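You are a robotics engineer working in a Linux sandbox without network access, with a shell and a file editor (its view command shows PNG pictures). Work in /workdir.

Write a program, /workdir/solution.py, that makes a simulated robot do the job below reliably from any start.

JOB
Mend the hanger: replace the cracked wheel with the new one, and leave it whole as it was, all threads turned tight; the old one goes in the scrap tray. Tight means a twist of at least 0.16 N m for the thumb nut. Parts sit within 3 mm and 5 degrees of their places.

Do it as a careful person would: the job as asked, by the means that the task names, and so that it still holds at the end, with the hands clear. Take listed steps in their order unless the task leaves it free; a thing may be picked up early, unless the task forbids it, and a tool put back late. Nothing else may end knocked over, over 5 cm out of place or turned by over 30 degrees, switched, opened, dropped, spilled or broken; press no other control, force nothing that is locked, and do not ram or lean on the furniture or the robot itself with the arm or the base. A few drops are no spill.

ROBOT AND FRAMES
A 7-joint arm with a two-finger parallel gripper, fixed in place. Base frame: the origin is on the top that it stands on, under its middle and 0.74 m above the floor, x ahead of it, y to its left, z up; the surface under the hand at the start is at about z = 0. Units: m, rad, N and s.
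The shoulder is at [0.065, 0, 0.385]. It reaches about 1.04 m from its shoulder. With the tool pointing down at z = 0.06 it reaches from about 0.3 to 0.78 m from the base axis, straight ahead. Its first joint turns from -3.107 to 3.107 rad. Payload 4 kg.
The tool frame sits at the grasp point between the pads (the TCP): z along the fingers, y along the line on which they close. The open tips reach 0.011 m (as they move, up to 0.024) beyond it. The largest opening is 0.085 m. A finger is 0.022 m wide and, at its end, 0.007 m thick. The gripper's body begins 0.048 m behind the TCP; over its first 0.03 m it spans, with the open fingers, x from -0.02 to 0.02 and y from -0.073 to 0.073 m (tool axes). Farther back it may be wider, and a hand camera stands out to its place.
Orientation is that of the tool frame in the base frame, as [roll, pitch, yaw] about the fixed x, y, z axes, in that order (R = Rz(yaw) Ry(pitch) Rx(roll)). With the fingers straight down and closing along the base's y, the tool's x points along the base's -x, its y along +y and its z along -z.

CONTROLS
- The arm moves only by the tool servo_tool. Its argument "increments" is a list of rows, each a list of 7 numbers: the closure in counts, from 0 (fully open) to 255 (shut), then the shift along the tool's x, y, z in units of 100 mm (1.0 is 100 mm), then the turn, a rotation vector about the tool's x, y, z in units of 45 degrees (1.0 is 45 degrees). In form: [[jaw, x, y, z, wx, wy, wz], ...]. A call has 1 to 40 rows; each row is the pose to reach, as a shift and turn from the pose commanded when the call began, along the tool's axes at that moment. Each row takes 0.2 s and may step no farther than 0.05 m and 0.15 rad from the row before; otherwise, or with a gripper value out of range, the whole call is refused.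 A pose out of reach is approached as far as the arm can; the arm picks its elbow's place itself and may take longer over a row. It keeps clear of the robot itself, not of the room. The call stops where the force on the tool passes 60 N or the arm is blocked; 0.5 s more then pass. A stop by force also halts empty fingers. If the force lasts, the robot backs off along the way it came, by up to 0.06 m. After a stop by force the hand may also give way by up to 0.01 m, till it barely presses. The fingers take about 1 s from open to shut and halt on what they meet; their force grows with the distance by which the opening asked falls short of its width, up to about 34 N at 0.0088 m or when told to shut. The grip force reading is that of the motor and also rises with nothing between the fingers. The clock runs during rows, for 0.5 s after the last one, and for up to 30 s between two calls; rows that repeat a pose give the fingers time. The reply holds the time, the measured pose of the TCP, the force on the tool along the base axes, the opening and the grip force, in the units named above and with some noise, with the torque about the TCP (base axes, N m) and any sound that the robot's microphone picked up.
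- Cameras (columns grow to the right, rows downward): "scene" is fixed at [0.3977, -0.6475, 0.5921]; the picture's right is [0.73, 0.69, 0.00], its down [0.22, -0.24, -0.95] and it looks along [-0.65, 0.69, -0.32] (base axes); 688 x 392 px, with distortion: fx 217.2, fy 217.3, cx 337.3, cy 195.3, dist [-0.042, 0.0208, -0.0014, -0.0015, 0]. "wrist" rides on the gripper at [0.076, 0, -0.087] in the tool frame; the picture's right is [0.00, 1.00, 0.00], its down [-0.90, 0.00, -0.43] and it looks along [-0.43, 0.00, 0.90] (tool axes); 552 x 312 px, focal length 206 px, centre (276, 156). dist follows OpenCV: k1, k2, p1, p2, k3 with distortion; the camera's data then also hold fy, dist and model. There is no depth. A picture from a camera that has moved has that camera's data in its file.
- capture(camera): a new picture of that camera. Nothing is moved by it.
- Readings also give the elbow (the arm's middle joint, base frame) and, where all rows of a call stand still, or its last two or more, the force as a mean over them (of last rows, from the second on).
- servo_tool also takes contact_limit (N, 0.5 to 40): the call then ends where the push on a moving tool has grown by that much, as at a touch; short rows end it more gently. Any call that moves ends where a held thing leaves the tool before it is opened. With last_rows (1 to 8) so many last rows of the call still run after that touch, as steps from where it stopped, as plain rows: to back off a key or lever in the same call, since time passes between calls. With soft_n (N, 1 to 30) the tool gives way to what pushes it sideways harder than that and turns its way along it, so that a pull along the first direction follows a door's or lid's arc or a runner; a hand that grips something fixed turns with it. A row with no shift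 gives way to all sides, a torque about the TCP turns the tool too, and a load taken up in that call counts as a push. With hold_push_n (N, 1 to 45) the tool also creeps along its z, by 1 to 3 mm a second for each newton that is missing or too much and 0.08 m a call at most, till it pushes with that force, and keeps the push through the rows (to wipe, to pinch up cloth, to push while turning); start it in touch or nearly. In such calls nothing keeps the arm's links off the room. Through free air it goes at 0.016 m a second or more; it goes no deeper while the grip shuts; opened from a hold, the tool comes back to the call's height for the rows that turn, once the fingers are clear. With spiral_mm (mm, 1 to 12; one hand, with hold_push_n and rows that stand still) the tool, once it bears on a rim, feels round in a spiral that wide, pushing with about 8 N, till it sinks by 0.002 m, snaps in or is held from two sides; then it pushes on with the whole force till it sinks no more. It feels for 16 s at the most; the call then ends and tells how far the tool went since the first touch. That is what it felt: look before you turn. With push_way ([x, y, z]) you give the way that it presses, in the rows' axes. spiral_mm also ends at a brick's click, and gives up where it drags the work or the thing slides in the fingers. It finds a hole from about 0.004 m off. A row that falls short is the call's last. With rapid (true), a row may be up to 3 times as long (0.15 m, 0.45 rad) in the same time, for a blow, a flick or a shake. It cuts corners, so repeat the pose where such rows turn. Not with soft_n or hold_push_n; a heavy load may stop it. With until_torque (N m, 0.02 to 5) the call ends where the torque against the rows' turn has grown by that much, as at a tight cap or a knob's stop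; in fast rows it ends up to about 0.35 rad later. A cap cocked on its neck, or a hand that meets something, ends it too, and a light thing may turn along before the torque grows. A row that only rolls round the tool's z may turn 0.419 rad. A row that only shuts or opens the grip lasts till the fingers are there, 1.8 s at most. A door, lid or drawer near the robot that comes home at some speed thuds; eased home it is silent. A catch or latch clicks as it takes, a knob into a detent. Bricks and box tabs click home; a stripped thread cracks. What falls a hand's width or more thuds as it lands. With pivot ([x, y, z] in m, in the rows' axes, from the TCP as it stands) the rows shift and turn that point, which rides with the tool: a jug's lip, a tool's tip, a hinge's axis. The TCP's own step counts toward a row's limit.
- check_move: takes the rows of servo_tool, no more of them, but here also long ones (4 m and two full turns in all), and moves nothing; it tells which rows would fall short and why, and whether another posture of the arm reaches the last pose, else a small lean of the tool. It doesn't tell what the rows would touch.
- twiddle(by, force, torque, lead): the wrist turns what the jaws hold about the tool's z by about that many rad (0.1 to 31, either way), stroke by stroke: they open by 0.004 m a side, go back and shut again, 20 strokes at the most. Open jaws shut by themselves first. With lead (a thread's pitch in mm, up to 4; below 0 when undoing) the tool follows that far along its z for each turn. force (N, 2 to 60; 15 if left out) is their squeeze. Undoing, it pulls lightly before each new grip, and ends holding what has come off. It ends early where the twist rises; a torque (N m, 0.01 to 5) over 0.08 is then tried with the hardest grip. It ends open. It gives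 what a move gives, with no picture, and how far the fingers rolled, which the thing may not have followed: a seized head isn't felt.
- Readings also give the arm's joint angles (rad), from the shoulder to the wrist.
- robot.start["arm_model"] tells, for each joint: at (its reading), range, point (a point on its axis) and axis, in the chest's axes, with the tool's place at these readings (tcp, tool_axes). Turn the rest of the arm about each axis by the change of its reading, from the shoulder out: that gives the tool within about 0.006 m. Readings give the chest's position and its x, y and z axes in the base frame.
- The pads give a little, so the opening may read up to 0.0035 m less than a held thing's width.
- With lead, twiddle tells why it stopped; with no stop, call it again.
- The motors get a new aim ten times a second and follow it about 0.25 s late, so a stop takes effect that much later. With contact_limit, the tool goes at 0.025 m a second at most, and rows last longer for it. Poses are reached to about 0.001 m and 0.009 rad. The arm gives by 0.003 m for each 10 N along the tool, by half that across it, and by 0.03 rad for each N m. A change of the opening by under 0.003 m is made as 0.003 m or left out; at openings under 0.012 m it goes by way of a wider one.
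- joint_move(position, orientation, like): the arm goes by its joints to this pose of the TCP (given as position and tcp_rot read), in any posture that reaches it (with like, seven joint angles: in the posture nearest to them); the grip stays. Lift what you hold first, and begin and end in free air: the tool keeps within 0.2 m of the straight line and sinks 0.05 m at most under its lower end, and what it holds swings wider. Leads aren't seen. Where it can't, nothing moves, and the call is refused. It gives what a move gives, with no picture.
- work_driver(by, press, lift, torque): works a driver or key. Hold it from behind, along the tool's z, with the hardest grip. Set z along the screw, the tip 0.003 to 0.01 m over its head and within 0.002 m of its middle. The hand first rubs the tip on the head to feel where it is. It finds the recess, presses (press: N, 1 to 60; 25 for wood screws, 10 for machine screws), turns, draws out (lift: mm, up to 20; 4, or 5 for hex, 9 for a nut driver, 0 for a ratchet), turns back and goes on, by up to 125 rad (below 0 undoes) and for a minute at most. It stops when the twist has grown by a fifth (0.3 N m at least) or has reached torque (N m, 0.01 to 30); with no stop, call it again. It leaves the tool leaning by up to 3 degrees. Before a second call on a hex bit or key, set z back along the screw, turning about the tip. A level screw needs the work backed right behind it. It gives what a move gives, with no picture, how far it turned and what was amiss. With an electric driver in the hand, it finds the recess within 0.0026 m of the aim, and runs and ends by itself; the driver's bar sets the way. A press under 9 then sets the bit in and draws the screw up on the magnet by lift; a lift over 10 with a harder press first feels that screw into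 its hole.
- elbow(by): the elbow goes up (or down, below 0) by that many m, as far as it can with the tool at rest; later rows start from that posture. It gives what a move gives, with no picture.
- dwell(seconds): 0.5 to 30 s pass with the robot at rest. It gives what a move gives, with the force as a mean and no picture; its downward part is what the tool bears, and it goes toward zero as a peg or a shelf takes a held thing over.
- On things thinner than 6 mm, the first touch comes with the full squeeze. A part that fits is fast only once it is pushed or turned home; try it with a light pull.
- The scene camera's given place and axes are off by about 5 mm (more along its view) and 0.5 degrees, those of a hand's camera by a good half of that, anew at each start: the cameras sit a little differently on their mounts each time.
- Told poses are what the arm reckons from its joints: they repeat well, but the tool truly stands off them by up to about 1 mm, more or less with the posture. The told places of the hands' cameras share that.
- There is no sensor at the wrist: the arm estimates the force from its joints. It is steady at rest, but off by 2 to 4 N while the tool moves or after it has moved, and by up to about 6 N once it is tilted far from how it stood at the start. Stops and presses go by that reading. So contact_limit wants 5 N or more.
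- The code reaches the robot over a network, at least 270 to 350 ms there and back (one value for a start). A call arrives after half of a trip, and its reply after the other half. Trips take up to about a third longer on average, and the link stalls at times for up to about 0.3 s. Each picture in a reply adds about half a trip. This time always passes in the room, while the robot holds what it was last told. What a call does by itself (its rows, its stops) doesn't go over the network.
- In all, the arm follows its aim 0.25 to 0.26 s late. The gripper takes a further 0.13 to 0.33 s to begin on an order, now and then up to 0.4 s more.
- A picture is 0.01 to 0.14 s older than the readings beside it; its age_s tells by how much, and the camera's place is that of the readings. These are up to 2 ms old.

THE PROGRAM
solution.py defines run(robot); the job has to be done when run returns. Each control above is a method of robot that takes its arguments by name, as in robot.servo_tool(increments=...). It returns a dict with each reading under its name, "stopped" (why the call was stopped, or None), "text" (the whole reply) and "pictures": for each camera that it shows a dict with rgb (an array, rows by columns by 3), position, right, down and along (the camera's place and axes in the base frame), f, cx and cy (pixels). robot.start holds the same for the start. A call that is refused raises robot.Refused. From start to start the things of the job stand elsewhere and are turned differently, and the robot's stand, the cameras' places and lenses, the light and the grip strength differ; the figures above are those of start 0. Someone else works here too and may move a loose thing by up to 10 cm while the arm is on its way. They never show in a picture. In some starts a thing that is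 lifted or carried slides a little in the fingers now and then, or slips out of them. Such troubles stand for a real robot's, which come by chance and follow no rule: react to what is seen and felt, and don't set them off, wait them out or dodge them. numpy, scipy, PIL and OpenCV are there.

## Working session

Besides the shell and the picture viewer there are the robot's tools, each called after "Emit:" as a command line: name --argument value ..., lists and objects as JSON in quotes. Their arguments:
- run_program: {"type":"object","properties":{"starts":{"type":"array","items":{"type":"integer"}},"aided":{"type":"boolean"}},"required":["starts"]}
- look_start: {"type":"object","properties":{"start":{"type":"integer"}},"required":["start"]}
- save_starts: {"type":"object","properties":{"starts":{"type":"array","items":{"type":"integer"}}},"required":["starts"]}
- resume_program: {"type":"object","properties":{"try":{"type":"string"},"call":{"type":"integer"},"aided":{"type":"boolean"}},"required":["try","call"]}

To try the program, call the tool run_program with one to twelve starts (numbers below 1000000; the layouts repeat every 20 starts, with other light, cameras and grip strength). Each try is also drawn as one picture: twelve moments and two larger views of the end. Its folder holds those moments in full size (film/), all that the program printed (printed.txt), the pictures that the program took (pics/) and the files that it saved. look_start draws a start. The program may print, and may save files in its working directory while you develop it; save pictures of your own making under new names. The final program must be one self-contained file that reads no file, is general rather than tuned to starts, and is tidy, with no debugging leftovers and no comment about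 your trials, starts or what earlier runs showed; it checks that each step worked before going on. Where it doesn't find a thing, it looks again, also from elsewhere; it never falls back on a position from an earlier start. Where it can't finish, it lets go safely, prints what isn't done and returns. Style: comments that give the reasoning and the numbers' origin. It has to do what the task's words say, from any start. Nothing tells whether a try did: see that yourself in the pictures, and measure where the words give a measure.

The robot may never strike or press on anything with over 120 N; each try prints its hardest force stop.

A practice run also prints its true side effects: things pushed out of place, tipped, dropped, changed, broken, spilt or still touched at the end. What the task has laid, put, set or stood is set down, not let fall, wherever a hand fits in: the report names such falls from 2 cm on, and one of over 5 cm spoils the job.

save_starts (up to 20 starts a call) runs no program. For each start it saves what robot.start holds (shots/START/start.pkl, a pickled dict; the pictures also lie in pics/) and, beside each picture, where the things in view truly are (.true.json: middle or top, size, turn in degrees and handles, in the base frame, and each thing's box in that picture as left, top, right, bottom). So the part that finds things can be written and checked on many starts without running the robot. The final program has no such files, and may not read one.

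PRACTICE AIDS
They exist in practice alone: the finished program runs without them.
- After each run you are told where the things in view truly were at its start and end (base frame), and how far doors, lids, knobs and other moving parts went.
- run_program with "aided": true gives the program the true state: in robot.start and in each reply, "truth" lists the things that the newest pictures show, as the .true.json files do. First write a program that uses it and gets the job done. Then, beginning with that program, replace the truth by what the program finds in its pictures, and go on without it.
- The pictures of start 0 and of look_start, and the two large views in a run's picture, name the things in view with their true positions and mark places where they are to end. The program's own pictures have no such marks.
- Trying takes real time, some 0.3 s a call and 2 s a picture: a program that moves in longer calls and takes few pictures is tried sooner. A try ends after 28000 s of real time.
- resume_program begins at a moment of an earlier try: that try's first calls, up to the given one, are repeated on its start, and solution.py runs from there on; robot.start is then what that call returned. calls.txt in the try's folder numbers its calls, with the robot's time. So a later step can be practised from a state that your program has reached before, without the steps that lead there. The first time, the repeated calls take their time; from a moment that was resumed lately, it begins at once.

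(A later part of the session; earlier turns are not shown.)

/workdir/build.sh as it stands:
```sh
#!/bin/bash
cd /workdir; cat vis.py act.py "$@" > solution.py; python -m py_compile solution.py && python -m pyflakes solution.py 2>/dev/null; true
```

```bash
cd /workdir && sed -n 420,680p act.py; cat dev.py drop.py drops.py v.sh
```

```text
        if threaded:
            self.unscrew(part)
        hand.take(part)
        hand.rise()
        if threaded:
            hand.unwind()
        if not square:
            raise Mishap(f"the {part.name} didn't lie flat")

    def drag(self, part):
        """Slides a hemmed-in part 40 mm toward the open with the shut tips on its top."""
        hand = self.hand
        in_tray = np.linalg.norm(part.pose[:2] - self.tray.pose[:2]) < 0.07
        way = ((self.tray.pose[:3] if in_tray else self.on_hanger(0.25, -0.25)) - part.pose[:3]) * [1, 1, 0]
        hand.rise()
        hand.grip(SHUT)
        touch = part.pose[:3] - hand.aim_axes[:, 2] * tip_reach(0)
        hand.travel(touch, hand.aim_axes)
        hand.lower(touch[2] - 0.003, slow=0.012, force=6)
        steps = np.linspace(0, 0.04, 11)[:, None]
        hand.servo(hand.aim + steps * way / np.linalg.norm(way), hold_push_n=12)
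        hand.rise()

    def unscrew(self, nut):
        """Turns the nut off stroke by stroke, rising with the thread, until it follows a pull."""
        hand = self.hand
        for _ in range(16):    # ten strokes make its 7.3 turns
            hand.roll(-STROKE, SHUT, hand.aim + PITCH * STROKE / (2 * PI) * UP)
            if abs(hand.opening - NUT.width) > 0.003:
                raise Mishap("the fingers lost the nut")
            if not hand.is_anchored():
                return
            hand.roll(STROKE, nut.gap)
        raise Unfinished("a nut doesn't come off")

    # -------------------------------------------------------------------------- putting

    def set_down(self, part, place, axes):
        """Lowers the held part until its foot touches at place, and lets go."""
        hand = self.hand
        top = place + part.kind.height * UP
        target = top - axes @ part.offset
        hand.travel(target, axes)
        hand.lower(target[2] - 0.004, slow=0.016)
        # It may have slid down in the fingers by some mm; a higher touch is on something else.
        if hand.tcp[2] > target[2] + 0.012:
            raise Mishap(f"something is in the way under the {part.name}")
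        hand.release(part.gap)
        part.pose = np.array([*top, np.arctan2(axes[1, 0], axes[0, 0])])
        hand.rise()

    def park(self, part, wish=None):
        """Sets the held part on a bare place of the bench."""
        wish = self.yard + [0.1, 0, 0] if wish is None else wish
        axes = self.easy_axes(wish, part.lean)
        view = self.look_at(wish, 0.2 if part.kind is PLATE else CARRY, 0.04, axes)
        half_x = 0.1 if part.kind is PLATE else part.gap / 2 + 0.008
        self.set_down(part, self.free_place(view, wish, half_x, part.gap / 2 + 0.018), axes)

    def tumble(self, part):
        """Sets the held part down with the hand leaning by 70 degrees, as far as the bench lets it.

        That is past its tipping point: a part on edge falls flat, and a nut that is upside down
        comes to stand on edge, to go on over the same way next time.
        """
        hand, lean = self.hand, np.radians(70)
        wish = self.yard + [0.15, -0.05, 0]
        place = self.free_place(self.look_at(wish, 0.17, 0.04), wish, 0.06, 0.07)
        yaw = azimuth(place) + 1.2    # the hand lies over the bench's front, clear of the hanger
        place = place + yaw_matrix(yaw) @ [0.02, 0, 0]
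        hand.travel(place, down(yaw))
        hand.travel(place, down(yaw, lean))
        corner = 0.011 * np.sin(lean) + tip_reach(hand.opening) * np.cos(lean)    # of the finger tips
        hand.lower(corner + 0.002, slow=0.016)
        hand.release(part.gap)
        part.pose = np.array([*place[:2], part.kind.height, yaw])
        hand.travel(place, down(yaw))

    def put_aside(self, part):
        """Frees the hand for a fresh grip; a part that was askew twice is turned over."""
        by_faces = self.hand.span < part.kind.width - 0.005
        if part.kind is PLATE:
            self.park_plate(part)
        elif part.askew > 1 and not by_faces:
            self.tumble(part)
        else:
            self.park(part)
            part.pose[3] -= by_faces * PI / 2    # so that the next grip is across its rim
        part.lost = part.askew > 0

    def park_plate(self, plate):
        """Lays the plate across the two parked nuts, where the fingers can reach round it."""
        view = self.look_at(self.yard + [0, 0.1, 0], 0.15)    # from aside, past the plate
        if all(self.spot(nut, [view], nut.pose, 0.02) for nut in self.nuts):
            a, b = sorted((nut.pose[:3] for nut in self.nuts), key=lambda place: place[0])
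            if 0.07 < np.linalg.norm(b - a) < 0.13:
                return self.set_down(plate, (a + b) / 2, down(np.arctan2(b[1] - a[1], b[0] - a[0])))
        return self.park(plate)

    def scrap(self, wheel):
        """Sets the held wheel in the middle of the tray, and sees that it lies there."""
        hand, tray = self.hand, self.tray
        for _ in range(4):
            before = tray.pose
            view = self.look_at(before, 0.16, 0.05, self.easy_axes(before, wheel.lean))
            if not self.spot(tray, [view], before, 0.13):
                self.search(tray)
            elif np.linalg.norm(tray.pose[:2] - before[:2]) < 0.03:
                break    # it was in full view
        floor = np.array([*tray.pose[:2], TRAY_FLOOR])
        self.set_down(wheel, floor, self.easy_axes(floor, wheel.lean))
        view = self.look_at(floor, 0.15, 0.04)
        if not (self.spot(wheel, [view], floor, 0.05) and view.share("red", wheel.pose, 0.04) > 0.8):
            raise Mishap("the cracked wheel isn't in the tray")

    def slide_on(self, part, seat, top, axes):
        """Lowers the held part over a stud until its top is at that height. Says if it got there.

        The stud's tip has about 1 mm of play in the hole and its shoulder 0.5 mm, so the part
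        may catch at either, and is then felt on.
        """
        hand = self.hand
        target = seat + top * UP - axes @ part.offset
        hand.travel(target, axes)
        hand.lower(target[2] - 0.003, slow=STUD_TOP + part.kind.height - top + 0.008, force=8)
        for millimetres in (3, 3, 3, 6):
            if hand.tcp[2] < target[2] + 0.002:
                break
            hand.feel(millimetres)
        return hand.tcp[2] < target[2] + 0.002

    def mount(self, part, seat, top):
        if not self.slide_on(part, seat, top, down(self.hanger[3])):
            raise Mishap(f"the {part.name} doesn't go all the way down")
        self.hand.release(part.gap)
        part.pose, part.mounted = np.array([*seat[:2], top, self.hanger[3]]), True
        self.hand.rise()

    def screw_on(self, nut, stud):
        """Starts the held nut on its thread, runs it down and tightens it."""
        hand = self.hand
        hand.travel(stud, down(self.hanger[3]))
        hand.roll(hand.wound() - STROKE / 2, SHUT)
        self.slide_on(nut, stud, NUT_TOP_LOOSE, down(azimuth(stud) + STROKE / 2))
        hand.roll(STROKE, SHUT, hold_push_n=5)
        if not hand.is_anchored():
            hand.unwind()
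            raise Mishap("the nut didn't catch the thread")
        hand.held, nut.mounted = None, True
        nut.pose = np.array([*stud[:2], NUT_TOP, 0])
        lowest = self.grip_place(nut, down(0))[2]
        for stroke in range(1, 18):
            place = np.array([*stud[:2], max(hand.tcp[2], lowest + 0.001)])
            hand.roll(hand.wound() - STROKE / 2, nut.gap, place)
            # The seat is a hard stop, six turns down, and is met slowly. The twist that the
            # arm reckons wavers by 0.15 N m, so only a rise of 0.4 N m counts.
            hand.roll(STROKE, SHUT, place - PITCH * STROKE / (2 * PI) * UP,
                      rate=0.41 if stroke < 7 else 0.125, until_torque=0.4)
            if hand.stopped and self.tighten():
                break
        else:
            raise Unfinished("a nut doesn't get tight")
        hand.grip(nut.gap)
        hand.unwind()
        # A nut that jammed on its way would feel tight too, but stand higher.
        view = self.look_at(nut.pose, 0.05)
        seen = self.spot(nut, [view], stud, 0, NUT_TOP + np.arange(-0.002, 0.012, 0.001), least=0.4)
        if not seen or nut.pose[2] > NUT_TOP + 0.003:
            raise Mishap("the nut isn't down on the plate")

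    def tighten(self):
        """Turns on in small steps until the nut bears hard on the plate. Says if it does.

        Over its last 0.4 rad the nut drags with about 0.23 N m. Then it stands, and the twist
        peaks at 0.65 to 0.9 N m each time the pads ride over one of its ten corners. So
        0.5 N m, three times what is asked, tells the seat from the drag and spares the thread.
        """
        for _ in range(28):
            self.hand.roll(0.03, SHUT)
            if self.hand.twist > 0.5:
                return True
        return False

    # -------------------------------------------------------------------------- the whole

    def transfer(self, part, put, *where, bound_for=None):
        """Picks the part and puts it; after a mishap finds it again, or takes a fresh grip."""
        hand = self.hand
        for _ in range(14):
            try:
                if hand.held:
                    self.put_aside(part)
                self.pick(part, bound_for)
                if put in (self.mount, self.screw_on) and abs(part.lean) > 0.02:
                    continue    # it goes on a stud only from an upright grip
                return put(part, *where)
            except Mishap as mishap:
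                print(f"{mishap}; trying again")
                if not hand.held:
                    part.lost = True
                    hand.grip(max(hand.gap, part.gap))
                    hand.unwind()
        raise Unfinished(f"the {part.name} can't be handled")

    def done(self):
        print("done:", self.steps.pop(0))

    def mend(self):
        new_wheel = self.survey()
        self.done()
        self.nuts = [self.add("nut", NUT, stud, NUT_TOP) for stud in self.studs]
        for nut, x in zip(self.nuts, (0.01, -0.09)):
            self.transfer(nut, self.park, self.yard + [x, 0, 0])
        self.done()
        plate = self.add("cover plate", PLATE, self.hanger, PLATE_TOP)
        self.transfer(plate, self.park_plate)
        self.done()
        stud, sound_stud = self.cracked_stud()
        self.add("sound wheel", NEW_WHEEL, sound_stud, WHEEL_TOP)
        self.add("other spacer", SPACER, sound_stud, SPACER_TOP)
        old_wheel = self.add("cracked wheel", OLD_WHEEL, stud, WHEEL_TOP)
        spacer = self.add("spacer", SPACER, stud, SPACER_TOP)
        self.transfer(spacer, self.park)
        self.done()
        self.transfer(old_wheel, self.scrap, bound_for=self.tray)
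        self.done()
        for part, seat, top in ((new_wheel, stud, WHEEL_TOP), (spacer, stud, SPACER_TOP),
                                (plate, self.on_hanger(0, 0), PLATE_TOP)):
            self.transfer(part, self.mount, seat, top)
            self.done()
        for nut, stud in zip(self.nuts, self.studs):
            self.transfer(nut, self.screw_on, stud)
        self.done()

    def withdraw(self):
        """Sets down whatever is still held, and takes the open hand up and away."""
        hand = self.hand
        if hand.held:
            try:
                self.park(hand.held)
            except Mishap:
                if hand.held:
                    hand.lower(0.02, slow=0.016)
        hand.release(min(hand.opening + 0.015, 0.085))
        hand.move(np.array([*hand.aim[:2], max(hand.aim[2], 0.22)]))


def run(robot):
    job = Job(robot)
    try:
        job.mend()
    except (Mishap, Unfinished, robot.Refused) as trouble:
        print(f"Stopped: {trouble}. Not done: {'; '.join(job.steps)}.")
    job.withdraw()


# ---- practice-only logging wrapper
import pickle as _pk, builtins as _bi, traceback as _tb
_run = run
DROP = {}
class _Spy:
    def __init__(s, robot):
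        s.r = robot; s.start = robot.start; s.Refused = robot.Refused; s.log = []; s.last = robot.start
        s.f = open('full.txt', 'w'); s.n = 0; s.job = None; s.want = ''
    def __getattr__(s, name):
        def call(**k):
            import sys
            fr = sys._getframe(1); chain = []
            while fr and fr.f_code.co_name not in ('run', 'mend'):
                chain.append(fr.f_code.co_name); fr = fr.f_back
            tag = '/'.join(c for c in reversed(chain) if c not in ('servo', 'transfer', '<listcomp>'))
            r = getattr(s.r, name)(**k); s.n += 1
            if name == 'capture':
                r2 = dict(r); r2['arm'] = {a: s.last[a] for a in ('position', 'tcp_rot', 'grip_width')}; r2['tag'] = tag; r2['n'] = s.n
                r2['mount'] = s.job.hand.mount.copy(); r2['hanger'] = s.job.hanger; s.log.append(r2)
                T = [f"<{x['name'][-9:]} {np.round(np.array(x['centre'])*1000).astype(int).tolist()} {x['yaw']:.0f} t{x['tilt']}>" for x in r.get('truth', []) if 'centre' in x and 'search' in tag and x['name'].endswith(s.want)]
                _bi.print(s.n, 'PIC', len(s.log) - 1, tag, *T, file=s.f)
            else:
                s.last = L = r; p = np.array(L['position'])
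                t = [l[:70] for l in L['text'].split('\n') if not l.startswith(('chest', 'elbow', 'joint', 'time_s', 'position', 'tcp_rot', 'wrist_', 'mean force', 'grip'))]
                T = [f"<{x['name'][-9:]} {np.round(np.array(x['centre'])*1000).astype(int).tolist()} {x['yaw']:.0f} t{x['tilt']}>" for x in L.get('truth', []) if 'centre' in x and np.linalg.norm(np.array(x['centre']) - p) < 0.035]
                _bi.print(s.n, f"{L['time_s']:.0f}s", tag, len(k.get('increments', [])), *[f'{a[:4]}={b}' for a, b in k.items() if a not in ('increments', 'position', 'orientation', 'like')],
                          'p', np.round(p * 1000, 1).tolist(), 'r', L['tcp_rot'], 'F', np.round(L.get('mean force', L['wrist_force']), 1).tolist(), 'Tz', L['wrist_torque'][2],
                          'w', round(L['grip_width'] * 1000, 1), 'gf', round(L['gripper_force']), 'q7', L['joint angles'][6], 'el', L['elbow'][2], *t, *T, file=s.f)
            s.f.flush()
            return r
        return call
def run(robot):
    global print, match, Job
    spy = _Spy(robot)
    def print(*a):
        _bi.print('##', *a, file=spy.f)
        if not str(a[0]).startswith('done'): _bi.print(f"{spy.last['time_s']:.0f}s call {spy.n}:", *a)
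    m0, s0, i0 = match, Job.spot, Job.__init__
    def match(*a):
        c = m0(*a); _bi.print('   match', [(round(float(k[0]), 2), np.round(k[1] * 1000).astype(int).tolist()) for k in c[:2]], file=spy.f); return c
    def spot(self, part, *a, **k):
        ok = s0(self, part, *a, **k); _bi.print('   spot', part.name, ok, np.round(part.pose * 1000, 1).tolist(), file=spy.f); return ok
    se0 = Job.search
    def search(self, part):
        spy.want = part.name.split()[-1]; return se0(self, part)
    Job.search = search
    def init(self, r): i0(self, r); spy.job = self
    Job.spot, Job.__init__ = spot, init
    if 'hook' in globals(): hook(spy)
    try: _run(spy)
    except Exception: _bi.print(_tb.format_exc()[-1200:])
    _bi.print('left:', spy.job.steps, f"{spy.last['time_s']:.0f}s", spy.n, 'calls')
    _bi.print('hanger', spy.job.hanger, 'yard', spy.job.yard, file=spy.f); spy.f.flush()
    _pk.dump(spy.log, open('log.pkl', 'wb'))


def hook(spy):
    import sys
    seed = int(spy.start['pictures']['wrist']['rgb'].astype(int).sum())
    rng = np.random.default_rng(seed); orig = spy.r; count = {}
    class R:
        def __getattr__(s, n): return getattr(orig, n)
        def servo_tool(s, increments, **k):
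            hand = spy.job.hand; inc = np.array(increments); part = hand.held
            fr = sys._getframe(1); chain = []
            while fr: chain.append(fr.f_code.co_name); fr = fr.f_back
            if part and np.linalg.norm(inc[-1, 1:4]) > 0.3 and ('rise' in chain or 'travel' in chain) and count.get(id(part), 0) < 3:
                near = min(np.linalg.norm((hand.aim + r[1:4] @ hand.aim_axes.T / 10 - spy.job.hanger[:3])[:2]) for r in inc) < 0.15
                if rng.random() < (0.3 if near else 0.1) * (0.5 if 'rise' in chain else 1):
                    count[id(part)] = count.get(id(part), 0) + 1
                    P = np.vstack([np.zeros(3), inc[:, 1:4]]) @ hand.aim_axes.T / 10 + hand.aim
                    w = 1 + 3.0 * (np.linalg.norm((P[:-2] - spy.job.hanger[:3])[:, :2], axis=1) < 0.13)
                    n = rng.choice(len(w), p=w / w.sum())
                    inc = inc[:n + 3]; inc[n:, 0] = max(0, round((0.085 - part.kind.width - 0.008) * 3000))
                    orig.servo_tool(increments=inc.tolist())
                    r = orig.servo_tool(increments=[[255, 0, 0, 0, 0, 0, 0]])
                    r['stopped'] = 'the held thing left the tool'
                    _bi.print('   DROP', part.name, np.round(P[n] * 1000), file=spy.f)
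                    return r
            return orig.servo_tool(increments=increments, **k)
    spy.r = R()
import glob, re, sys
for f in sorted(glob.glob(f'runs/{sys.argv[1]}_*/full.txt')):
    L = open(f).read().split('\n')
    H = [l for l in L if l.startswith('hanger')]
    h = [float(x) * 1000 for x in re.findall(r'-?\d\.\d+(?:e[-+]\d+)?', H[0])[:2]] if H else [0, 0]
    for i, l in enumerate(L):
        if 'DROP' in l:
            p = [float(x) for x in re.findall(r'-?\d+\.', l)]
            j = i + 1; T = None; res = []
            while j < len(L) and 'DROP' not in L[j] and 'done:' not in L[j]:
                if 'PIC' in L[j] and '<' in L[j] and T is None:
                    c = [(m[0], float(m[1]), float(m[2]), float(m[3]), m[4], m[5]) for m in re.findall(r'<([^\[]*) \[(-?\d+), (-?\d+), (-?\d+)\] (-?\d+) t(\d+)', L[j])]
                    T = ' '.join(f'({x[1]-h[0]:.0f},{x[2]-h[1]:.0f},{x[3]:.0f} y{x[4]} t{x[5]})' for x in c if not (abs(x[1]-h[0]+55) < 2 and abs(x[2]-h[1]) < 2 and x[3] in (74, 54, 39)))
                if L[j].startswith('##') and 'slipped' not in L[j]: res.append(L[j][3:28])
                j += 1
            print(f[5:17], l.split('[')[0][8:].ljust(14), f'at ({p[0]-h[0]:.0f},{p[1]-h[1]:.0f},{p[2]:.0f}) ->', T, len(res), res[:1] or '')
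#!/bin/bash
# v.sh run from to
sed -e 's/\[//g; s/\]//g; s/, / /g; s/the force on the tool changed by as much as was ask/touch/; s/the torque grew by the amount asked; the commanded p*/torque/' runs/$1/full.txt | awk -v a=$2 -v b=$3 '{ if ($1 ~ /^[0-9]+$/) n=$1; if (n>=a && n<=b) print }' | sed -E 's/ q7 [-0-9.]+ el [0-9.]+//; s/ r ([-0-9.]+) ([-0-9.]+) / r \2 /' | cut -c1-${4:-220}
```

```bash
cd /workdir && ./build.sh dev.py drop.py
```

```text
(no output)
```

Emit:
run_program --starts '[313,314,315,316,317,318,319,320,321,322,323,330]' --aided true

```text
start 313: the program ran to its end; ended at 1486 s after 631 calls; force stops 0; side effects: none; picture: runs/019_start313/film.png
truly, at the start (base frame, m): steel spacer middle [0.445, 0.24, 0.054], turned 0.0 degrees; wheel middle [0.445, 0.24, 0.039], turned 0.0 degrees; wheel middle [0.716, 0.11, 0.009], turned 174.0 degrees; hanger cover plate middle [0.5, 0.24, 0.063], turned 0.0 degrees; thumb nut middle [0.445, 0.24, 0.074], turned 0.0 degrees; thumb nut middle [0.555, 0.24, 0.074], turned 0.0 degrees; cracked wheel middle [0.555, 0.24, 0.039], turned 0.0 degrees; scrap top [0.845, 0.312, 0.004], turned -29.0 degrees
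truly, at the end (base frame, m): wheel middle [0.445, 0.239, 0.039], turned 1.0 degrees; wheel middle [0.555, 0.24, 0.039], turned 169.0 degrees; hanger cover plate middle [0.5, 0.24, 0.063], turned 0.0 degrees; thumb nut middle [0.445, 0.24, 0.074], turned -173.0 degrees; thumb nut middle [0.555, 0.24, 0.074], turned -145.0 degrees; cracked wheel middle [0.845, 0.314, 0.013], turned -145.0 degrees; scrap top [0.847, 0.314, 0.004], turned -29.0 degrees; plate rest middle [0.24, 0.35, 0.01], turned 0.0 degrees; leaflet middle [0.482, 0.544, 0.133], turned 1.0 degrees
167s call 58: the nut slipped out of the fingers; trying again
361s call 133: the cover plate slipped out of the fingers; trying again
400s call 151: something keeps the fingers from the cover plate; trying again
492s call 194: the cracked wheel slipped out of the fingers; trying again
591s call 239: the spacer slipped out of the fingers; trying again
619s call 254: the spacer didn't lie flat; trying again
656s call 273: the spacer didn't lie flat; trying again
732s call 306: the cover plate didn't lie flat; trying again
736s call 307: the cover plate slipped out of the fingers; trying again
774s call 325: something keeps the fingers from the cover plate; trying again
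820s call 348: the nut isn't where it was; trying again
847s call 363: the nut didn't lie flat; trying again
884s call 382: the nut didn't lie flat; trying again
1104s call 462: the nut slipped out of the fingers; trying again
1133s call 478: the nut didn't lie flat; trying again
1137s call 479: the nut slipped out of the fingers; trying again
1171s call 495: the nut slipped out of the fingers; trying again
1200s call 510: the nut didn't lie flat; trying again
1236s call 529: the nut didn't lie flat; trying again
1284s call 550: the nut didn't lie flat; trying again
left: [] 1486s 623 calls

start 314: the program ran to its end; ended at 1523 s after 765 calls; force stops 0; side effects: none; picture: runs/019_start314/film.png
truly, at the start (base frame, m): wheel middle [0.345, 0.19, 0.039], turned 0.0 degrees; wheel middle [0.604, 0.134, 0.009], turned 63.0 degrees; hanger cover plate middle [0.4, 0.19, 0.063], turned 0.0 degrees; thumb nut middle [0.345, 0.19, 0.074], turned 0.0 degrees; thumb nut middle [0.455, 0.19, 0.074], turned 0.0 degrees; cracked wheel middle [0.455, 0.19, 0.039], turned 0.0 degrees; scrap top [0.709, 0.344, 0.004], turned 28.0 degrees; leaflet middle [0.371, 0.503, 0.133], turned -2.0 degrees; plate rest middle [0.14, 0.3, 0.01], turned 0.0 degrees
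truly, at the end (base frame, m): wheel middle [0.345, 0.189, 0.039], turned 0.0 degrees; wheel middle [0.455, 0.19, 0.039], turned -119.0 degrees; hanger cover plate middle [0.399, 0.19, 0.063], turned 1.0 degrees; thumb nut middle [0.383, 0.039, 0.008], turned 76.0 degrees; thumb nut middle [0.653, 0.189, 0.014], turned -136.0 degrees; cracked wheel middle [0.709, 0.344, 0.013], turned -173.0 degrees; scrap top [0.709, 0.344, 0.004], turned 28.0 degrees; plate rest middle [0.14, 0.3, 0.01], turned 0.0 degrees
150s call 56: the nut slipped out of the fingers; trying again
177s call 71: the nut didn't lie flat; trying again
214s call 90: the nut didn't lie flat; trying again
395s call 162: the nut slipped out of the fingers; trying again
422s call 177: the nut didn't lie flat; trying again
458s call 196: the nut slipped out of the fingers; trying again
486s call 211: the nut didn't lie flat; trying again
532s call 232: the nut didn't lie flat; trying again
586s call 256: the nut slipped out of the fingers; trying again
640s call 283: the cover plate slipped out of the fingers; trying again
676s call 300: the cover plate slipped out of the fingers; trying again
714s call 318: something keeps the fingers from the cover plate; trying again
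807s call 361: the cracked wheel slipped out of the fingers; trying again
873s call 393: the new wheel slipped out of the fingers; trying again
906s call 409: the new wheel slipped out of the fingers; trying again
943s call 432: the new wheel slipped out of the fingers; trying again
996s call 457: the fingers missed the spacer; trying again
1058s call 486: the cover plate slipped out of the fingers; trying again
1097s call 504: something keeps the fingers from the cover plate; trying again
1172s call 534: the nut slipped out of the fingers; trying again
1200s call 549: the nut didn't lie flat; trying again
1204s call 550: the nut slipped out of the fingers; trying again
1231s call 567: the fingers missed the nut; trying again
1259s call 585: the fingers missed the nut; trying again
1288s call 603: the fingers missed the nut; trying again
1316s call 621: the fingers missed the nut; trying again
1345s call 639: the fingers missed the nut; trying again
1373s call 657: the fingers missed the nut; trying again
1402s call 675: the fingers missed the nut; trying again
1431s call 693: the fingers missed the nut; trying again
1459s call 711: the fingers missed the nut; trying again
1487s call 729: the fingers missed the nut; trying again
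1515s call 747: the fingers missed the nut; trying again
1520s call 750: Stopped: the nut can't be handled. Not done: screw on and tighten the nuts.
left: ['screw on and tighten the nuts'] 1523s 752 calls

start 315: the program ran to its end; ended at 1063 s after 521 calls; force stops 0; side effects: none; picture: runs/019_start315/film.png
truly, at the start (base frame, m): wheel middle [0.445, 0.19, 0.039], turned 0.0 degrees; wheel middle [0.675, 0.221, 0.009], turned 163.0 degrees; hanger cover plate middle [0.5, 0.19, 0.063], turned 0.0 degrees; thumb nut middle [0.445, 0.19, 0.074], turned 0.0 degrees; thumb nut middle [0.555, 0.19, 0.074], turned 0.0 degrees; cracked wheel middle [0.555, 0.19, 0.039], turned 0.0 degrees; scrap top [0.843, 0.285, 0.004], turned 25.0 degrees
truly, at the end (base frame, m): steel spacer middle [0.445, 0.19, 0.054], turned 0.0 degrees; wheel middle [0.445, 0.19, 0.039], turned 0.0 degrees; steel spacer middle [0.588, 0.07, 0.01], turned -50.0 degrees; wheel middle [0.751, -0.092, 0.009], turned 162.0 degrees; hanger cover plate middle [0.597, -0.042, 0.003], turned 0.0 degrees; thumb nut middle [0.41, 0.05, 0.008], turned 157.0 degrees; thumb nut middle [0.509, 0.05, 0.008], turned 171.0 degrees; cracked wheel middle [0.555, 0.19, 0.039], turned 0.0 degrees; scrap top [0.843, 0.285, 0.004], turned 25.0 degrees; scrap tray middle [0.843, 0.285, 0.018], turned 25.0 degrees
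165s call 56: the nut slipped out of the fingers; trying again
317s call 116: the nut slipped out of the fingers; trying again
344s call 131: the nut didn't lie flat; trying again
348s call 132: the nut slipped out of the fingers; trying again
375s call 147: the nut didn't lie flat; trying again
456s call 192: the nut didn't lie flat; trying again
508s call 214: the nut slipped out of the fingers; trying again
536s call 231: the fingers missed the nut; trying again
625s call 275: the spacer slipped out of the fingers; trying again
647s call 288: the fingers missed the spacer; trying again
683s call 307: something keeps the fingers from the spacer; trying again
717s call 326: something keeps the fingers from the spacer; trying again
741s call 340: the fingers missed the spacer; trying again
776s call 359: something keeps the fingers from the spacer; trying again
811s call 378: something keeps the fingers from the spacer; trying again
846s call 397: something keeps the fingers from the spacer; trying again
881s call 416: something keeps the fingers from the spacer; trying again
916s call 435: something keeps the fingers from the spacer; trying again
951s call 454: something keeps the fingers from the spacer; trying again
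986s call 473: something keeps the fingers from the spacer; trying again
1020s call 492: something keeps the fingers from the spacer; trying again
1055s call 511: something keeps the fingers from the spacer; trying again
1060s call 514: Stopped: the spacer can't be handled. Not done: take off the spacer; put the cracked wheel in the tray; fit the new wheel; fit the spacer; fit the cover plate; screw on and tighten the nuts.
left: ['take off the spacer', 'put the cracked wheel in the tray', 'fit the new wheel', 'fit the spacer', 'fit the cover plate', 'screw on and tighten the nuts'] 1063s 516 calls

start 316: the program ran to its end; ended at 866 s after 334 calls; force stops 0; side effects: none; picture: runs/019_start316/film.png
truly, at the start (base frame, m): wheel middle [0.345, 0.19, 0.039], turned 0.0 degrees; steel spacer middle [0.455, 0.19, 0.054], turned 0.0 degrees; wheel middle [0.468, 0.067, 0.009], turned 83.0 degrees; hanger cover plate middle [0.4, 0.19, 0.063], turned 0.0 degrees; thumb nut middle [0.345, 0.19, 0.074], turned 0.0 degrees; thumb nut middle [0.455, 0.19, 0.074], turned 0.0 degrees; cracked wheel middle [0.455, 0.19, 0.039], turned 0.0 degrees; scrap top [0.638, 0.198, 0.004], turned -8.0 degrees
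truly, at the end (base frame, m): wheel middle [0.345, 0.19, 0.039], turned 0.0 degrees; wheel middle [0.455, 0.19, 0.039], turned 82.0 degrees; hanger cover plate middle [0.401, 0.189, 0.062], turned 0.0 degrees; thumb nut middle [0.345, 0.19, 0.074], turned -128.0 degrees; thumb nut middle [0.455, 0.19, 0.074], turned 0.0 degrees; cracked wheel middle [0.64, 0.198, 0.013], turned 2.0 degrees; scrap top [0.64, 0.198, 0.004], turned -7.0 degrees; plate rest middle [0.14, 0.3, 0.01], turned 0.0 degrees; leaflet middle [0.494, 0.466, 0.133], turned -8.0 degrees; scrap tray middle [0.64, 0.198, 0.018], turned -7.0 degrees
331s call 127: the spacer slipped out of the fingers; trying again
390s call 154: the cracked wheel slipped out of the fingers; trying again
425s call 172: something keeps the fingers from the cracked wheel; trying again
left: [] 866s 332 calls

start 317: the program ran to its end; ended at 884 s after 335 calls; force stops 0; side effects: none; picture: runs/019_start317/film.png
truly, at the start (base frame, m): wheel middle [0.345, 0.29, 0.039], turned 0.0 degrees; wheel middle [0.397, 0.108, 0.009], turned 30.0 degrees; hanger cover plate middle [0.4, 0.29, 0.063], turned 0.0 degrees; thumb nut middle [0.345, 0.29, 0.074], turned 0.0 degrees; thumb nut middle [0.455, 0.29, 0.074], turned 0.0 degrees; cracked wheel middle [0.455, 0.29, 0.039], turned 0.0 degrees; scrap top [0.64, 0.327, 0.004], turned 13.0 degrees; leaflet middle [0.383, 0.588, 0.133], turned 3.0 degrees; plate rest middle [0.14, 0.4, 0.01], turned 0.0 degrees
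truly, at the end (base frame, m): wheel middle [0.345, 0.29, 0.039], turned 0.0 degrees; wheel middle [0.455, 0.29, 0.039], turned 30.0 degrees; hanger cover plate middle [0.4, 0.291, 0.063], turned 0.0 degrees; thumb nut middle [0.345, 0.29, 0.074], turned 1.0 degrees; thumb nut middle [0.455, 0.29, 0.074], turned -102.0 degrees; cracked wheel middle [0.642, 0.328, 0.013], turned -109.0 degrees; scrap top [0.64, 0.328, 0.004], turned 13.0 degrees; plate rest middle [0.14, 0.4, 0.01], turned 0.0 degrees; leaflet middle [0.383, 0.588, 0.133], turned 3.0 degrees; scrap tray middle [0.64, 0.328, 0.018], turned 13.0 degrees
152s call 56: the nut slipped out of the fingers; trying again
400s call 156: the cracked wheel slipped out of the fingers; trying again
507s call 208: the spacer slipped out of the fingers; trying again
735s call 285: the nut slipped out of the fingers; trying again
left: [] 883s 331 calls

start 318: the program ran to its end; ended at 1339 s after 552 calls; force stops 0; side effects: none; picture: runs/019_start318/film.png
truly, at the start (base frame, m): wheel middle [0.295, 0.14, 0.039], turned 0.0 degrees; wheel middle [0.58, 0.105, 0.009], turned 175.0 degrees; hanger cover plate middle [0.35, 0.14, 0.063], turned 0.0 degrees; thumb nut middle [0.295, 0.14, 0.074], turned 0.0 degrees; thumb nut middle [0.405, 0.14, 0.074], turned 0.0 degrees; cracked wheel middle [0.405, 0.14, 0.039], turned 0.0 degrees; scrap top [0.7, 0.214, 0.004], turned -2.0 degrees; scrap tray middle [0.7, 0.214, 0.018], turned -2.0 degrees; leaflet middle [0.245, 0.419, 0.133], turned 6.0 degrees
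truly, at the end (base frame, m): wheel middle [0.295, 0.14, 0.039], turned 0.0 degrees; wheel middle [0.405, 0.14, 0.039], turned 175.0 degrees; hanger cover plate middle [0.35, 0.14, 0.063], turned 0.0 degrees; thumb nut middle [0.295, 0.14, 0.074], turned -86.0 degrees; thumb nut middle [0.405, 0.14, 0.074], turned -4.0 degrees; cracked wheel middle [0.7, 0.214, 0.013], turned 0.0 degrees; scrap top [0.7, 0.214, 0.004], turned -2.0 degrees; leaflet middle [0.245, 0.419, 0.133], turned 6.0 degrees; plate rest middle [0.09, 0.25, 0.01], turned 0.0 degrees
154s call 58: the nut slipped out of the fingers; trying again
306s call 122: the nut slipped out of the fingers; trying again
330s call 135: the fingers missed the nut; trying again
360s call 151: the nut didn't lie flat; trying again
399s call 170: the nut didn't lie flat; trying again
406s call 174: the nut slipped out of the fingers; trying again
439s call 190: the nut slipped out of the fingers; trying again
499s call 219: the cover plate slipped out of the fingers; trying again
530s call 235: the cover plate slipped out of the fingers; trying again
570s call 254: the cover plate slipped out of the fingers; trying again
664s call 297: the cracked wheel slipped out of the fingers; trying again
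805s call 357: the nut isn't where it was; trying again
832s call 372: the nut didn't lie flat; trying again
872s call 391: the nut didn't lie flat; trying again
920s call 412: the nut didn't lie flat; trying again
967s call 433: the nut didn't lie flat; trying again
976s call 436: the nut slipped out of the fingers; trying again
1005s call 451: the nut didn't lie flat; trying again
left: [] 1338s 545 calls

start 319: the program ran to its end; ended at 917 s after 450 calls; force stops 0; side effects: none; picture: runs/019_start319/film.png
truly, at the start (base frame, m): wheel middle [0.445, 0.19, 0.039], turned 0.0 degrees; wheel middle [0.806, 0.131, 0.009], turned 49.0 degrees; hanger cover plate middle [0.5, 0.19, 0.063], turned 0.0 degrees; thumb nut middle [0.445, 0.19, 0.074], turned 0.0 degrees; thumb nut middle [0.555, 0.19, 0.074], turned 0.0 degrees; cracked wheel middle [0.555, 0.19, 0.039], turned 0.0 degrees; scrap top [0.75, 0.271, 0.004], turned -3.0 degrees; leaflet middle [0.484, 0.504, 0.133], turned -2.0 degrees; plate rest middle [0.24, 0.3, 0.01], turned 0.0 degrees
truly, at the end (base frame, m): steel spacer middle [0.445, 0.19, 0.054], turned 0.0 degrees; wheel middle [0.445, 0.19, 0.039], turned 0.0 degrees; steel spacer middle [0.555, 0.19, 0.024], turned 0.0 degrees; steel spacer middle [0.6, 0.05, 0.006], turned 1.0 degrees; wheel middle [0.806, 0.131, 0.009], turned 49.0 degrees; hanger cover plate middle [0.461, 0.049, 0.019], turned 0.0 degrees; thumb nut middle [0.409, 0.049, 0.008], turned 88.0 degrees; thumb nut middle [0.511, 0.049, 0.008], turned 160.0 degrees; cracked wheel middle [0.646, 0.323, 0.028], turned -90.0 degrees; scrap top [0.75, 0.271, 0.004], turned -3.0 degrees; scrap tray middle [0.75, 0.271, 0.018], turned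 -3.0 degrees
154s call 56: the nut slipped out of the fingers; trying again
180s call 71: the nut didn't lie flat; trying again
216s call 90: the nut didn't lie flat; trying again
220s call 93: the nut slipped out of the fingers; trying again
247s call 108: the nut didn't lie flat; trying again
292s call 129: the nut didn't lie flat; trying again
298s call 132: the nut slipped out of the fingers; trying again
334s call 155: the nut didn't lie flat; trying again
373s call 174: the nut didn't lie flat; trying again
382s call 177: the nut slipped out of the fingers; trying again
410s call 192: the nut didn't lie flat; trying again
459s call 213: the nut didn't lie flat; trying again
504s call 234: the nut slipped out of the fingers; trying again
722s call 324: the spacer slipped out of the fingers; trying again
747s call 339: the spacer slipped out of the fingers; trying again
767s call 352: the fingers missed the spacer; trying again
800s call 371: the spacer slipped out of the fingers; trying again
855s call 398: the cracked wheel slipped out of the fingers; trying again
912s call 441: Stopped: the cracked wheel is nowhere to be seen. Not done: put the cracked wheel in the tray; fit the new wheel; fit the spacer; fit the cover plate; screw on and tighten the nuts.
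left: ['put the cracked wheel in the tray', 'fit the new wheel', 'fit the spacer', 'fit the cover plate', 'screw on and tighten the nuts'] 917s 443 calls

start 320: the program ran to its end; ended at 1093 s after 411 calls; force stops 0; side effects: none; picture: runs/019_start320/film.png
truly, at the start (base frame, m): wheel middle [0.245, 0.24, 0.039], turned 0.0 degrees; wheel middle [0.494, 0.278, 0.009], turned -136.0 degrees; hanger cover plate middle [0.3, 0.24, 0.063], turned 0.0 degrees; thumb nut middle [0.245, 0.24, 0.074], turned 0.0 degrees; thumb nut middle [0.355, 0.24, 0.074], turned 0.0 degrees; cracked wheel middle [0.355, 0.24, 0.039], turned 0.0 degrees; scrap top [0.641, 0.258, 0.004], turned -15.0 degrees; scrap tray middle [0.641, 0.258, 0.018], turned -15.0 degrees
truly, at the end (base frame, m): wheel middle [0.245, 0.24, 0.039], turned 0.0 degrees; wheel middle [0.355, 0.24, 0.039], turned -150.0 degrees; hanger cover plate middle [0.3, 0.24, 0.063], turned 0.0 degrees; thumb nut middle [0.245, 0.24, 0.074], turned -109.0 degrees; thumb nut middle [0.355, 0.24, 0.074], turned 65.0 degrees; cracked wheel middle [0.641, 0.259, 0.013], turned 0.0 degrees; scrap top [0.641, 0.258, 0.004], turned -15.0 degrees; plate rest middle [0.04, 0.35, 0.01], turned 0.0 degrees; leaflet middle [0.407, 0.537, 0.133], turned 2.0 degrees; scrap tray middle [0.641, 0.258, 0.018], turned -15.0 degrees
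153s call 56: the nut slipped out of the fingers; trying again
428s call 172: the new wheel slipped out of the fingers; trying again
471s call 196: the new wheel slipped out of the fingers; trying again
496s call 211: the new wheel slipped out of the fingers; trying again
523s call 227: the new wheel didn't lie flat; trying again
673s call 287: the nut slipped out of the fingers; trying again
left: [] 1093s 407 calls

start 321: the program ran to its end; ended at 1634 s after 704 calls; force stops 0; side effects: none; picture: runs/019_start321/film.png
truly, at the start (base frame, m): wheel middle [0.445, 0.24, 0.039], turned 0.0 degrees; wheel middle [0.694, 0.136, 0.009], turned -18.0 degrees; hanger cover plate middle [0.5, 0.24, 0.063], turned 0.0 degrees; thumb nut middle [0.445, 0.24, 0.074], turned 0.0 degrees; thumb nut middle [0.555, 0.24, 0.074], turned 0.0 degrees; cracked wheel middle [0.555, 0.24, 0.039], turned 0.0 degrees; scrap top [0.815, 0.323, 0.004], turned -11.0 degrees; leaflet middle [0.429, 0.532, 0.133], turned 4.0 degrees; plate rest middle [0.24, 0.35, 0.01], turned 0.0 degrees
truly, at the end (base frame, m): wheel middle [0.445, 0.24, 0.039], turned 0.0 degrees; wheel middle [0.555, 0.24, 0.039], turned -15.0 degrees; hanger cover plate middle [0.5, 0.24, 0.062], turned 0.0 degrees; thumb nut middle [0.445, 0.24, 0.074], turned -175.0 degrees; thumb nut middle [0.555, 0.24, 0.074], turned -135.0 degrees; cracked wheel middle [0.814, 0.323, 0.013], turned -3.0 degrees; scrap top [0.815, 0.323, 0.004], turned -11.0 degrees; plate rest middle [0.24, 0.35, 0.01], turned 0.0 degrees; leaflet middle [0.429, 0.532, 0.133], turned 4.0 degrees; scrap tray middle [0.815, 0.323, 0.018], turned -11.0 degrees
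290s call 102: the nut slipped out of the fingers; trying again
471s call 182: the spacer slipped out of the fingers; trying again
501s call 197: the spacer didn't lie flat; trying again
504s call 198: the spacer slipped out of the fingers; trying again
537s call 214: the spacer slipped out of the fingers; trying again
566s call 229: the spacer didn't lie flat; trying again
572s call 232: the spacer slipped out of the fingers; trying again
632s call 260: the cover plate slipped out of the fingers; trying again
668s call 277: the cover plate slipped out of the fingers; trying again
707s call 295: something keeps the fingers from the cover plate; trying again
755s call 319: the nut isn't where it was; trying again
788s call 335: the nut slipped out of the fingers; trying again
829s call 360: the fingers missed the nut; trying again
879s call 389: the nut slipped out of the fingers; trying again
907s call 404: the nut didn't lie flat; trying again
911s call 405: the nut slipped out of the fingers; trying again
940s call 420: the nut didn't lie flat; trying again
1000s call 449: the nut slipped out of the fingers; trying again
1052s call 478: the nut didn't lie flat; trying again
1114s call 507: the nut didn't lie flat; trying again
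1288s call 560: the nut isn't where it was; trying again
1318s call 581: the fingers missed the nut; trying again
1346s call 599: the fingers missed the nut; trying again
1389s call 623: the nut didn't lie flat; trying again
1428s call 642: the nut didn't lie flat; trying again
left: [] 1633s 696 calls

start 322: the program ran to its end; ended at 1152 s after 537 calls; force stops 0; side effects: none; picture: runs/019_start322/film.png
truly, at the start (base frame, m): wheel middle [0.395, 0.09, 0.039], turned 0.0 degrees; wheel middle [0.673, 0.175, 0.009], turned 144.0 degrees; hanger cover plate middle [0.45, 0.09, 0.063], turned 0.0 degrees; thumb nut middle [0.395, 0.09, 0.074], turned 0.0 degrees; thumb nut middle [0.505, 0.09, 0.074], turned 0.0 degrees; cracked wheel middle [0.505, 0.09, 0.039], turned 0.0 degrees; scrap top [0.701, 0.003, 0.004], turned -20.0 degrees; scrap tray middle [0.701, 0.003, 0.018], turned -20.0 degrees
truly, at the end (base frame, m): steel spacer middle [0.395, 0.09, 0.054], turned 0.0 degrees; wheel middle [0.395, 0.09, 0.039], turned 0.0 degrees; steel spacer middle [0.566, -0.062, 0.01], turned 180.0 degrees; wheel middle [0.505, 0.09, 0.039], turned 143.0 degrees; hanger cover plate middle [0.558, -0.154, 0.003], turned 0.0 degrees; thumb nut middle [0.376, -0.065, 0.008], turned 109.0 degrees; thumb nut middle [0.482, -0.071, 0.008], turned 76.0 degrees; cracked wheel middle [0.715, 0.002, 0.013], turned 8.0 degrees; scrap top [0.745, -0.021, 0.004], turned -12.0 degrees; scrap tray middle [0.745, -0.021, 0.018], turned -12.0 degrees
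320s call 115: the cover plate slipped out of the fingers; trying again
358s call 133: something keeps the fingers from the cover plate; trying again
398s call 153: the cover plate slipped out of the fingers; trying again
433s call 169: the cover plate slipped out of the fingers; trying again
472s call 187: something keeps the fingers from the cover plate; trying again
545s call 222: the spacer slipped out of the fingers; trying again
669s call 277: the spacer slipped out of the fingers; trying again
687s call 288: the fingers missed the spacer; trying again
723s call 307: something keeps the fingers from the spacer; trying again
761s call 326: something keeps the fingers from the spacer; trying again
799s call 345: something keeps the fingers from the spacer; trying again
836s call 364: something keeps the fingers from the spacer; trying again
864s call 382: the fingers missed the spacer; trying again
915s call 413: something keeps the fingers from the spacer; trying again
951s call 432: something keeps the fingers from the spacer; trying again
981s call 448: the spacer didn't lie flat; trying again
1018s call 467: the spacer didn't lie flat; trying again
1068s call 489: the spacer slipped out of the fingers; trying again
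1105s call 507: something keeps the fingers from the spacer; trying again
1136s call 523: the spacer didn't lie flat; trying again
1136s call 523: Stopped: the spacer can't be handled. Not done: fit the spacer; fit the cover plate; screw on and tighten the nuts.
left: ['fit the spacer', 'fit the cover plate', 'screw on and tighten the nuts'] 1152s 531 calls

start 323: the program ran to its end; ended at 626 s after 294 calls; force stops 0; side effects: none; picture: runs/019_start323/film.png
truly, at the start (base frame, m): wheel middle [0.395, 0.29, 0.039], turned 0.0 degrees; wheel middle [0.674, 0.304, 0.009], turned 47.0 degrees; hanger cover plate middle [0.45, 0.29, 0.063], turned 0.0 degrees; thumb nut middle [0.395, 0.29, 0.074], turned 0.0 degrees; thumb nut middle [0.505, 0.29, 0.074], turned 0.0 degrees; cracked wheel middle [0.505, 0.29, 0.039], turned 0.0 degrees; scrap top [0.805, 0.369, 0.004], turned -4.0 degrees
truly, at the end (base frame, m): wheel middle [0.395, 0.29, 0.039], turned 0.0 degrees; wheel middle [0.674, 0.304, 0.009], turned 47.0 degrees; hanger cover plate middle [0.45, 0.29, 0.063], turned 0.0 degrees; thumb nut middle [0.395, 0.29, 0.074], turned 0.0 degrees; thumb nut middle [0.553, 0.154, 0.014], turned -1.0 degrees; cracked wheel middle [0.505, 0.29, 0.039], turned 0.0 degrees; scrap top [0.805, 0.369, 0.004], turned -4.0 degrees; scrap tray middle [0.805, 0.369, 0.018], turned -4.0 degrees
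152s call 56: the nut slipped out of the fingers; trying again
178s call 71: the nut didn't lie flat; trying again
215s call 90: the nut didn't lie flat; trying again
260s call 111: the nut didn't lie flat; trying again
297s call 130: the nut didn't lie flat; trying again
334s call 149: the nut didn't lie flat; trying again
382s call 170: the nut didn't lie flat; trying again
431s call 191: the nut didn't lie flat; trying again
471s call 210: the nut didn't lie flat; trying again
509s call 231: the fingers missed the nut; trying again
538s call 247: the nut didn't lie flat; trying again
576s call 266: the nut didn't lie flat; trying again
614s call 285: the nut didn't lie flat; trying again
620s call 288: the nut slipped out of the fingers; trying again
623s call 290: Stopped: the nut can't be handled. Not done: take off the nuts; take off the cover plate; take off the spacer; put the cracked wheel in the tray; fit the new wheel; fit the spacer; fit the cover plate; screw on and tighten the nuts.
left: ['take off the nuts', 'take off the cover plate', 'take off the spacer', 'put the cracked wheel in the tray', 'fit the new wheel', 'fit the spacer', 'fit the cover plate', 'screw on and tighten the nuts'] 626s 292 calls

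start 330: the program ran to its end; ended at 1029 s after 410 calls; force stops 0; side effects: none; picture: runs/019_start330/film.png
truly, at the start (base frame, m): wheel middle [0.245, 0.19, 0.039], turned 0.0 degrees; wheel middle [0.478, 0.069, 0.009], turned 66.0 degrees; hanger cover plate middle [0.3, 0.19, 0.063], turned 0.0 degrees; thumb nut middle [0.245, 0.19, 0.074], turned 0.0 degrees; thumb nut middle [0.355, 0.19, 0.074], turned 0.0 degrees; cracked wheel middle [0.355, 0.19, 0.039], turned 0.0 degrees; scrap top [0.597, 0.282, 0.004], turned 121.0 degrees
truly, at the end (base frame, m): wheel middle [0.245, 0.19, 0.039], turned 0.0 degrees; wheel middle [0.355, 0.19, 0.039], turned 65.0 degrees; hanger cover plate middle [0.299, 0.19, 0.063], turned -1.0 degrees; thumb nut middle [0.245, 0.19, 0.074], turned -116.0 degrees; thumb nut middle [0.355, 0.19, 0.074], turned 6.0 degrees; cracked wheel middle [0.595, 0.282, 0.013], turned 57.0 degrees; scrap top [0.597, 0.282, 0.004], turned 121.0 degrees; leaflet middle [0.243, 0.465, 0.133], turned 4.0 degrees; plate rest middle [0.04, 0.3, 0.01], turned 0.0 degrees; scrap tray middle [0.597, 0.282, 0.018], turned 121.0 degrees
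299s call 114: the cover plate slipped out of the fingers; trying again
394s call 154: the cracked wheel slipped out of the fingers; trying again
456s call 185: the new wheel slipped out of the fingers; trying again
601s call 240: the nut slipped out of the fingers; trying again
627s call 255: the nut didn't lie flat; trying again
631s call 256: the nut slipped out of the fingers; trying again
658s call 271: the nut didn't lie flat; trying again
741s call 316: the nut didn't lie flat; trying again
left: [] 1029s 405 calls
```

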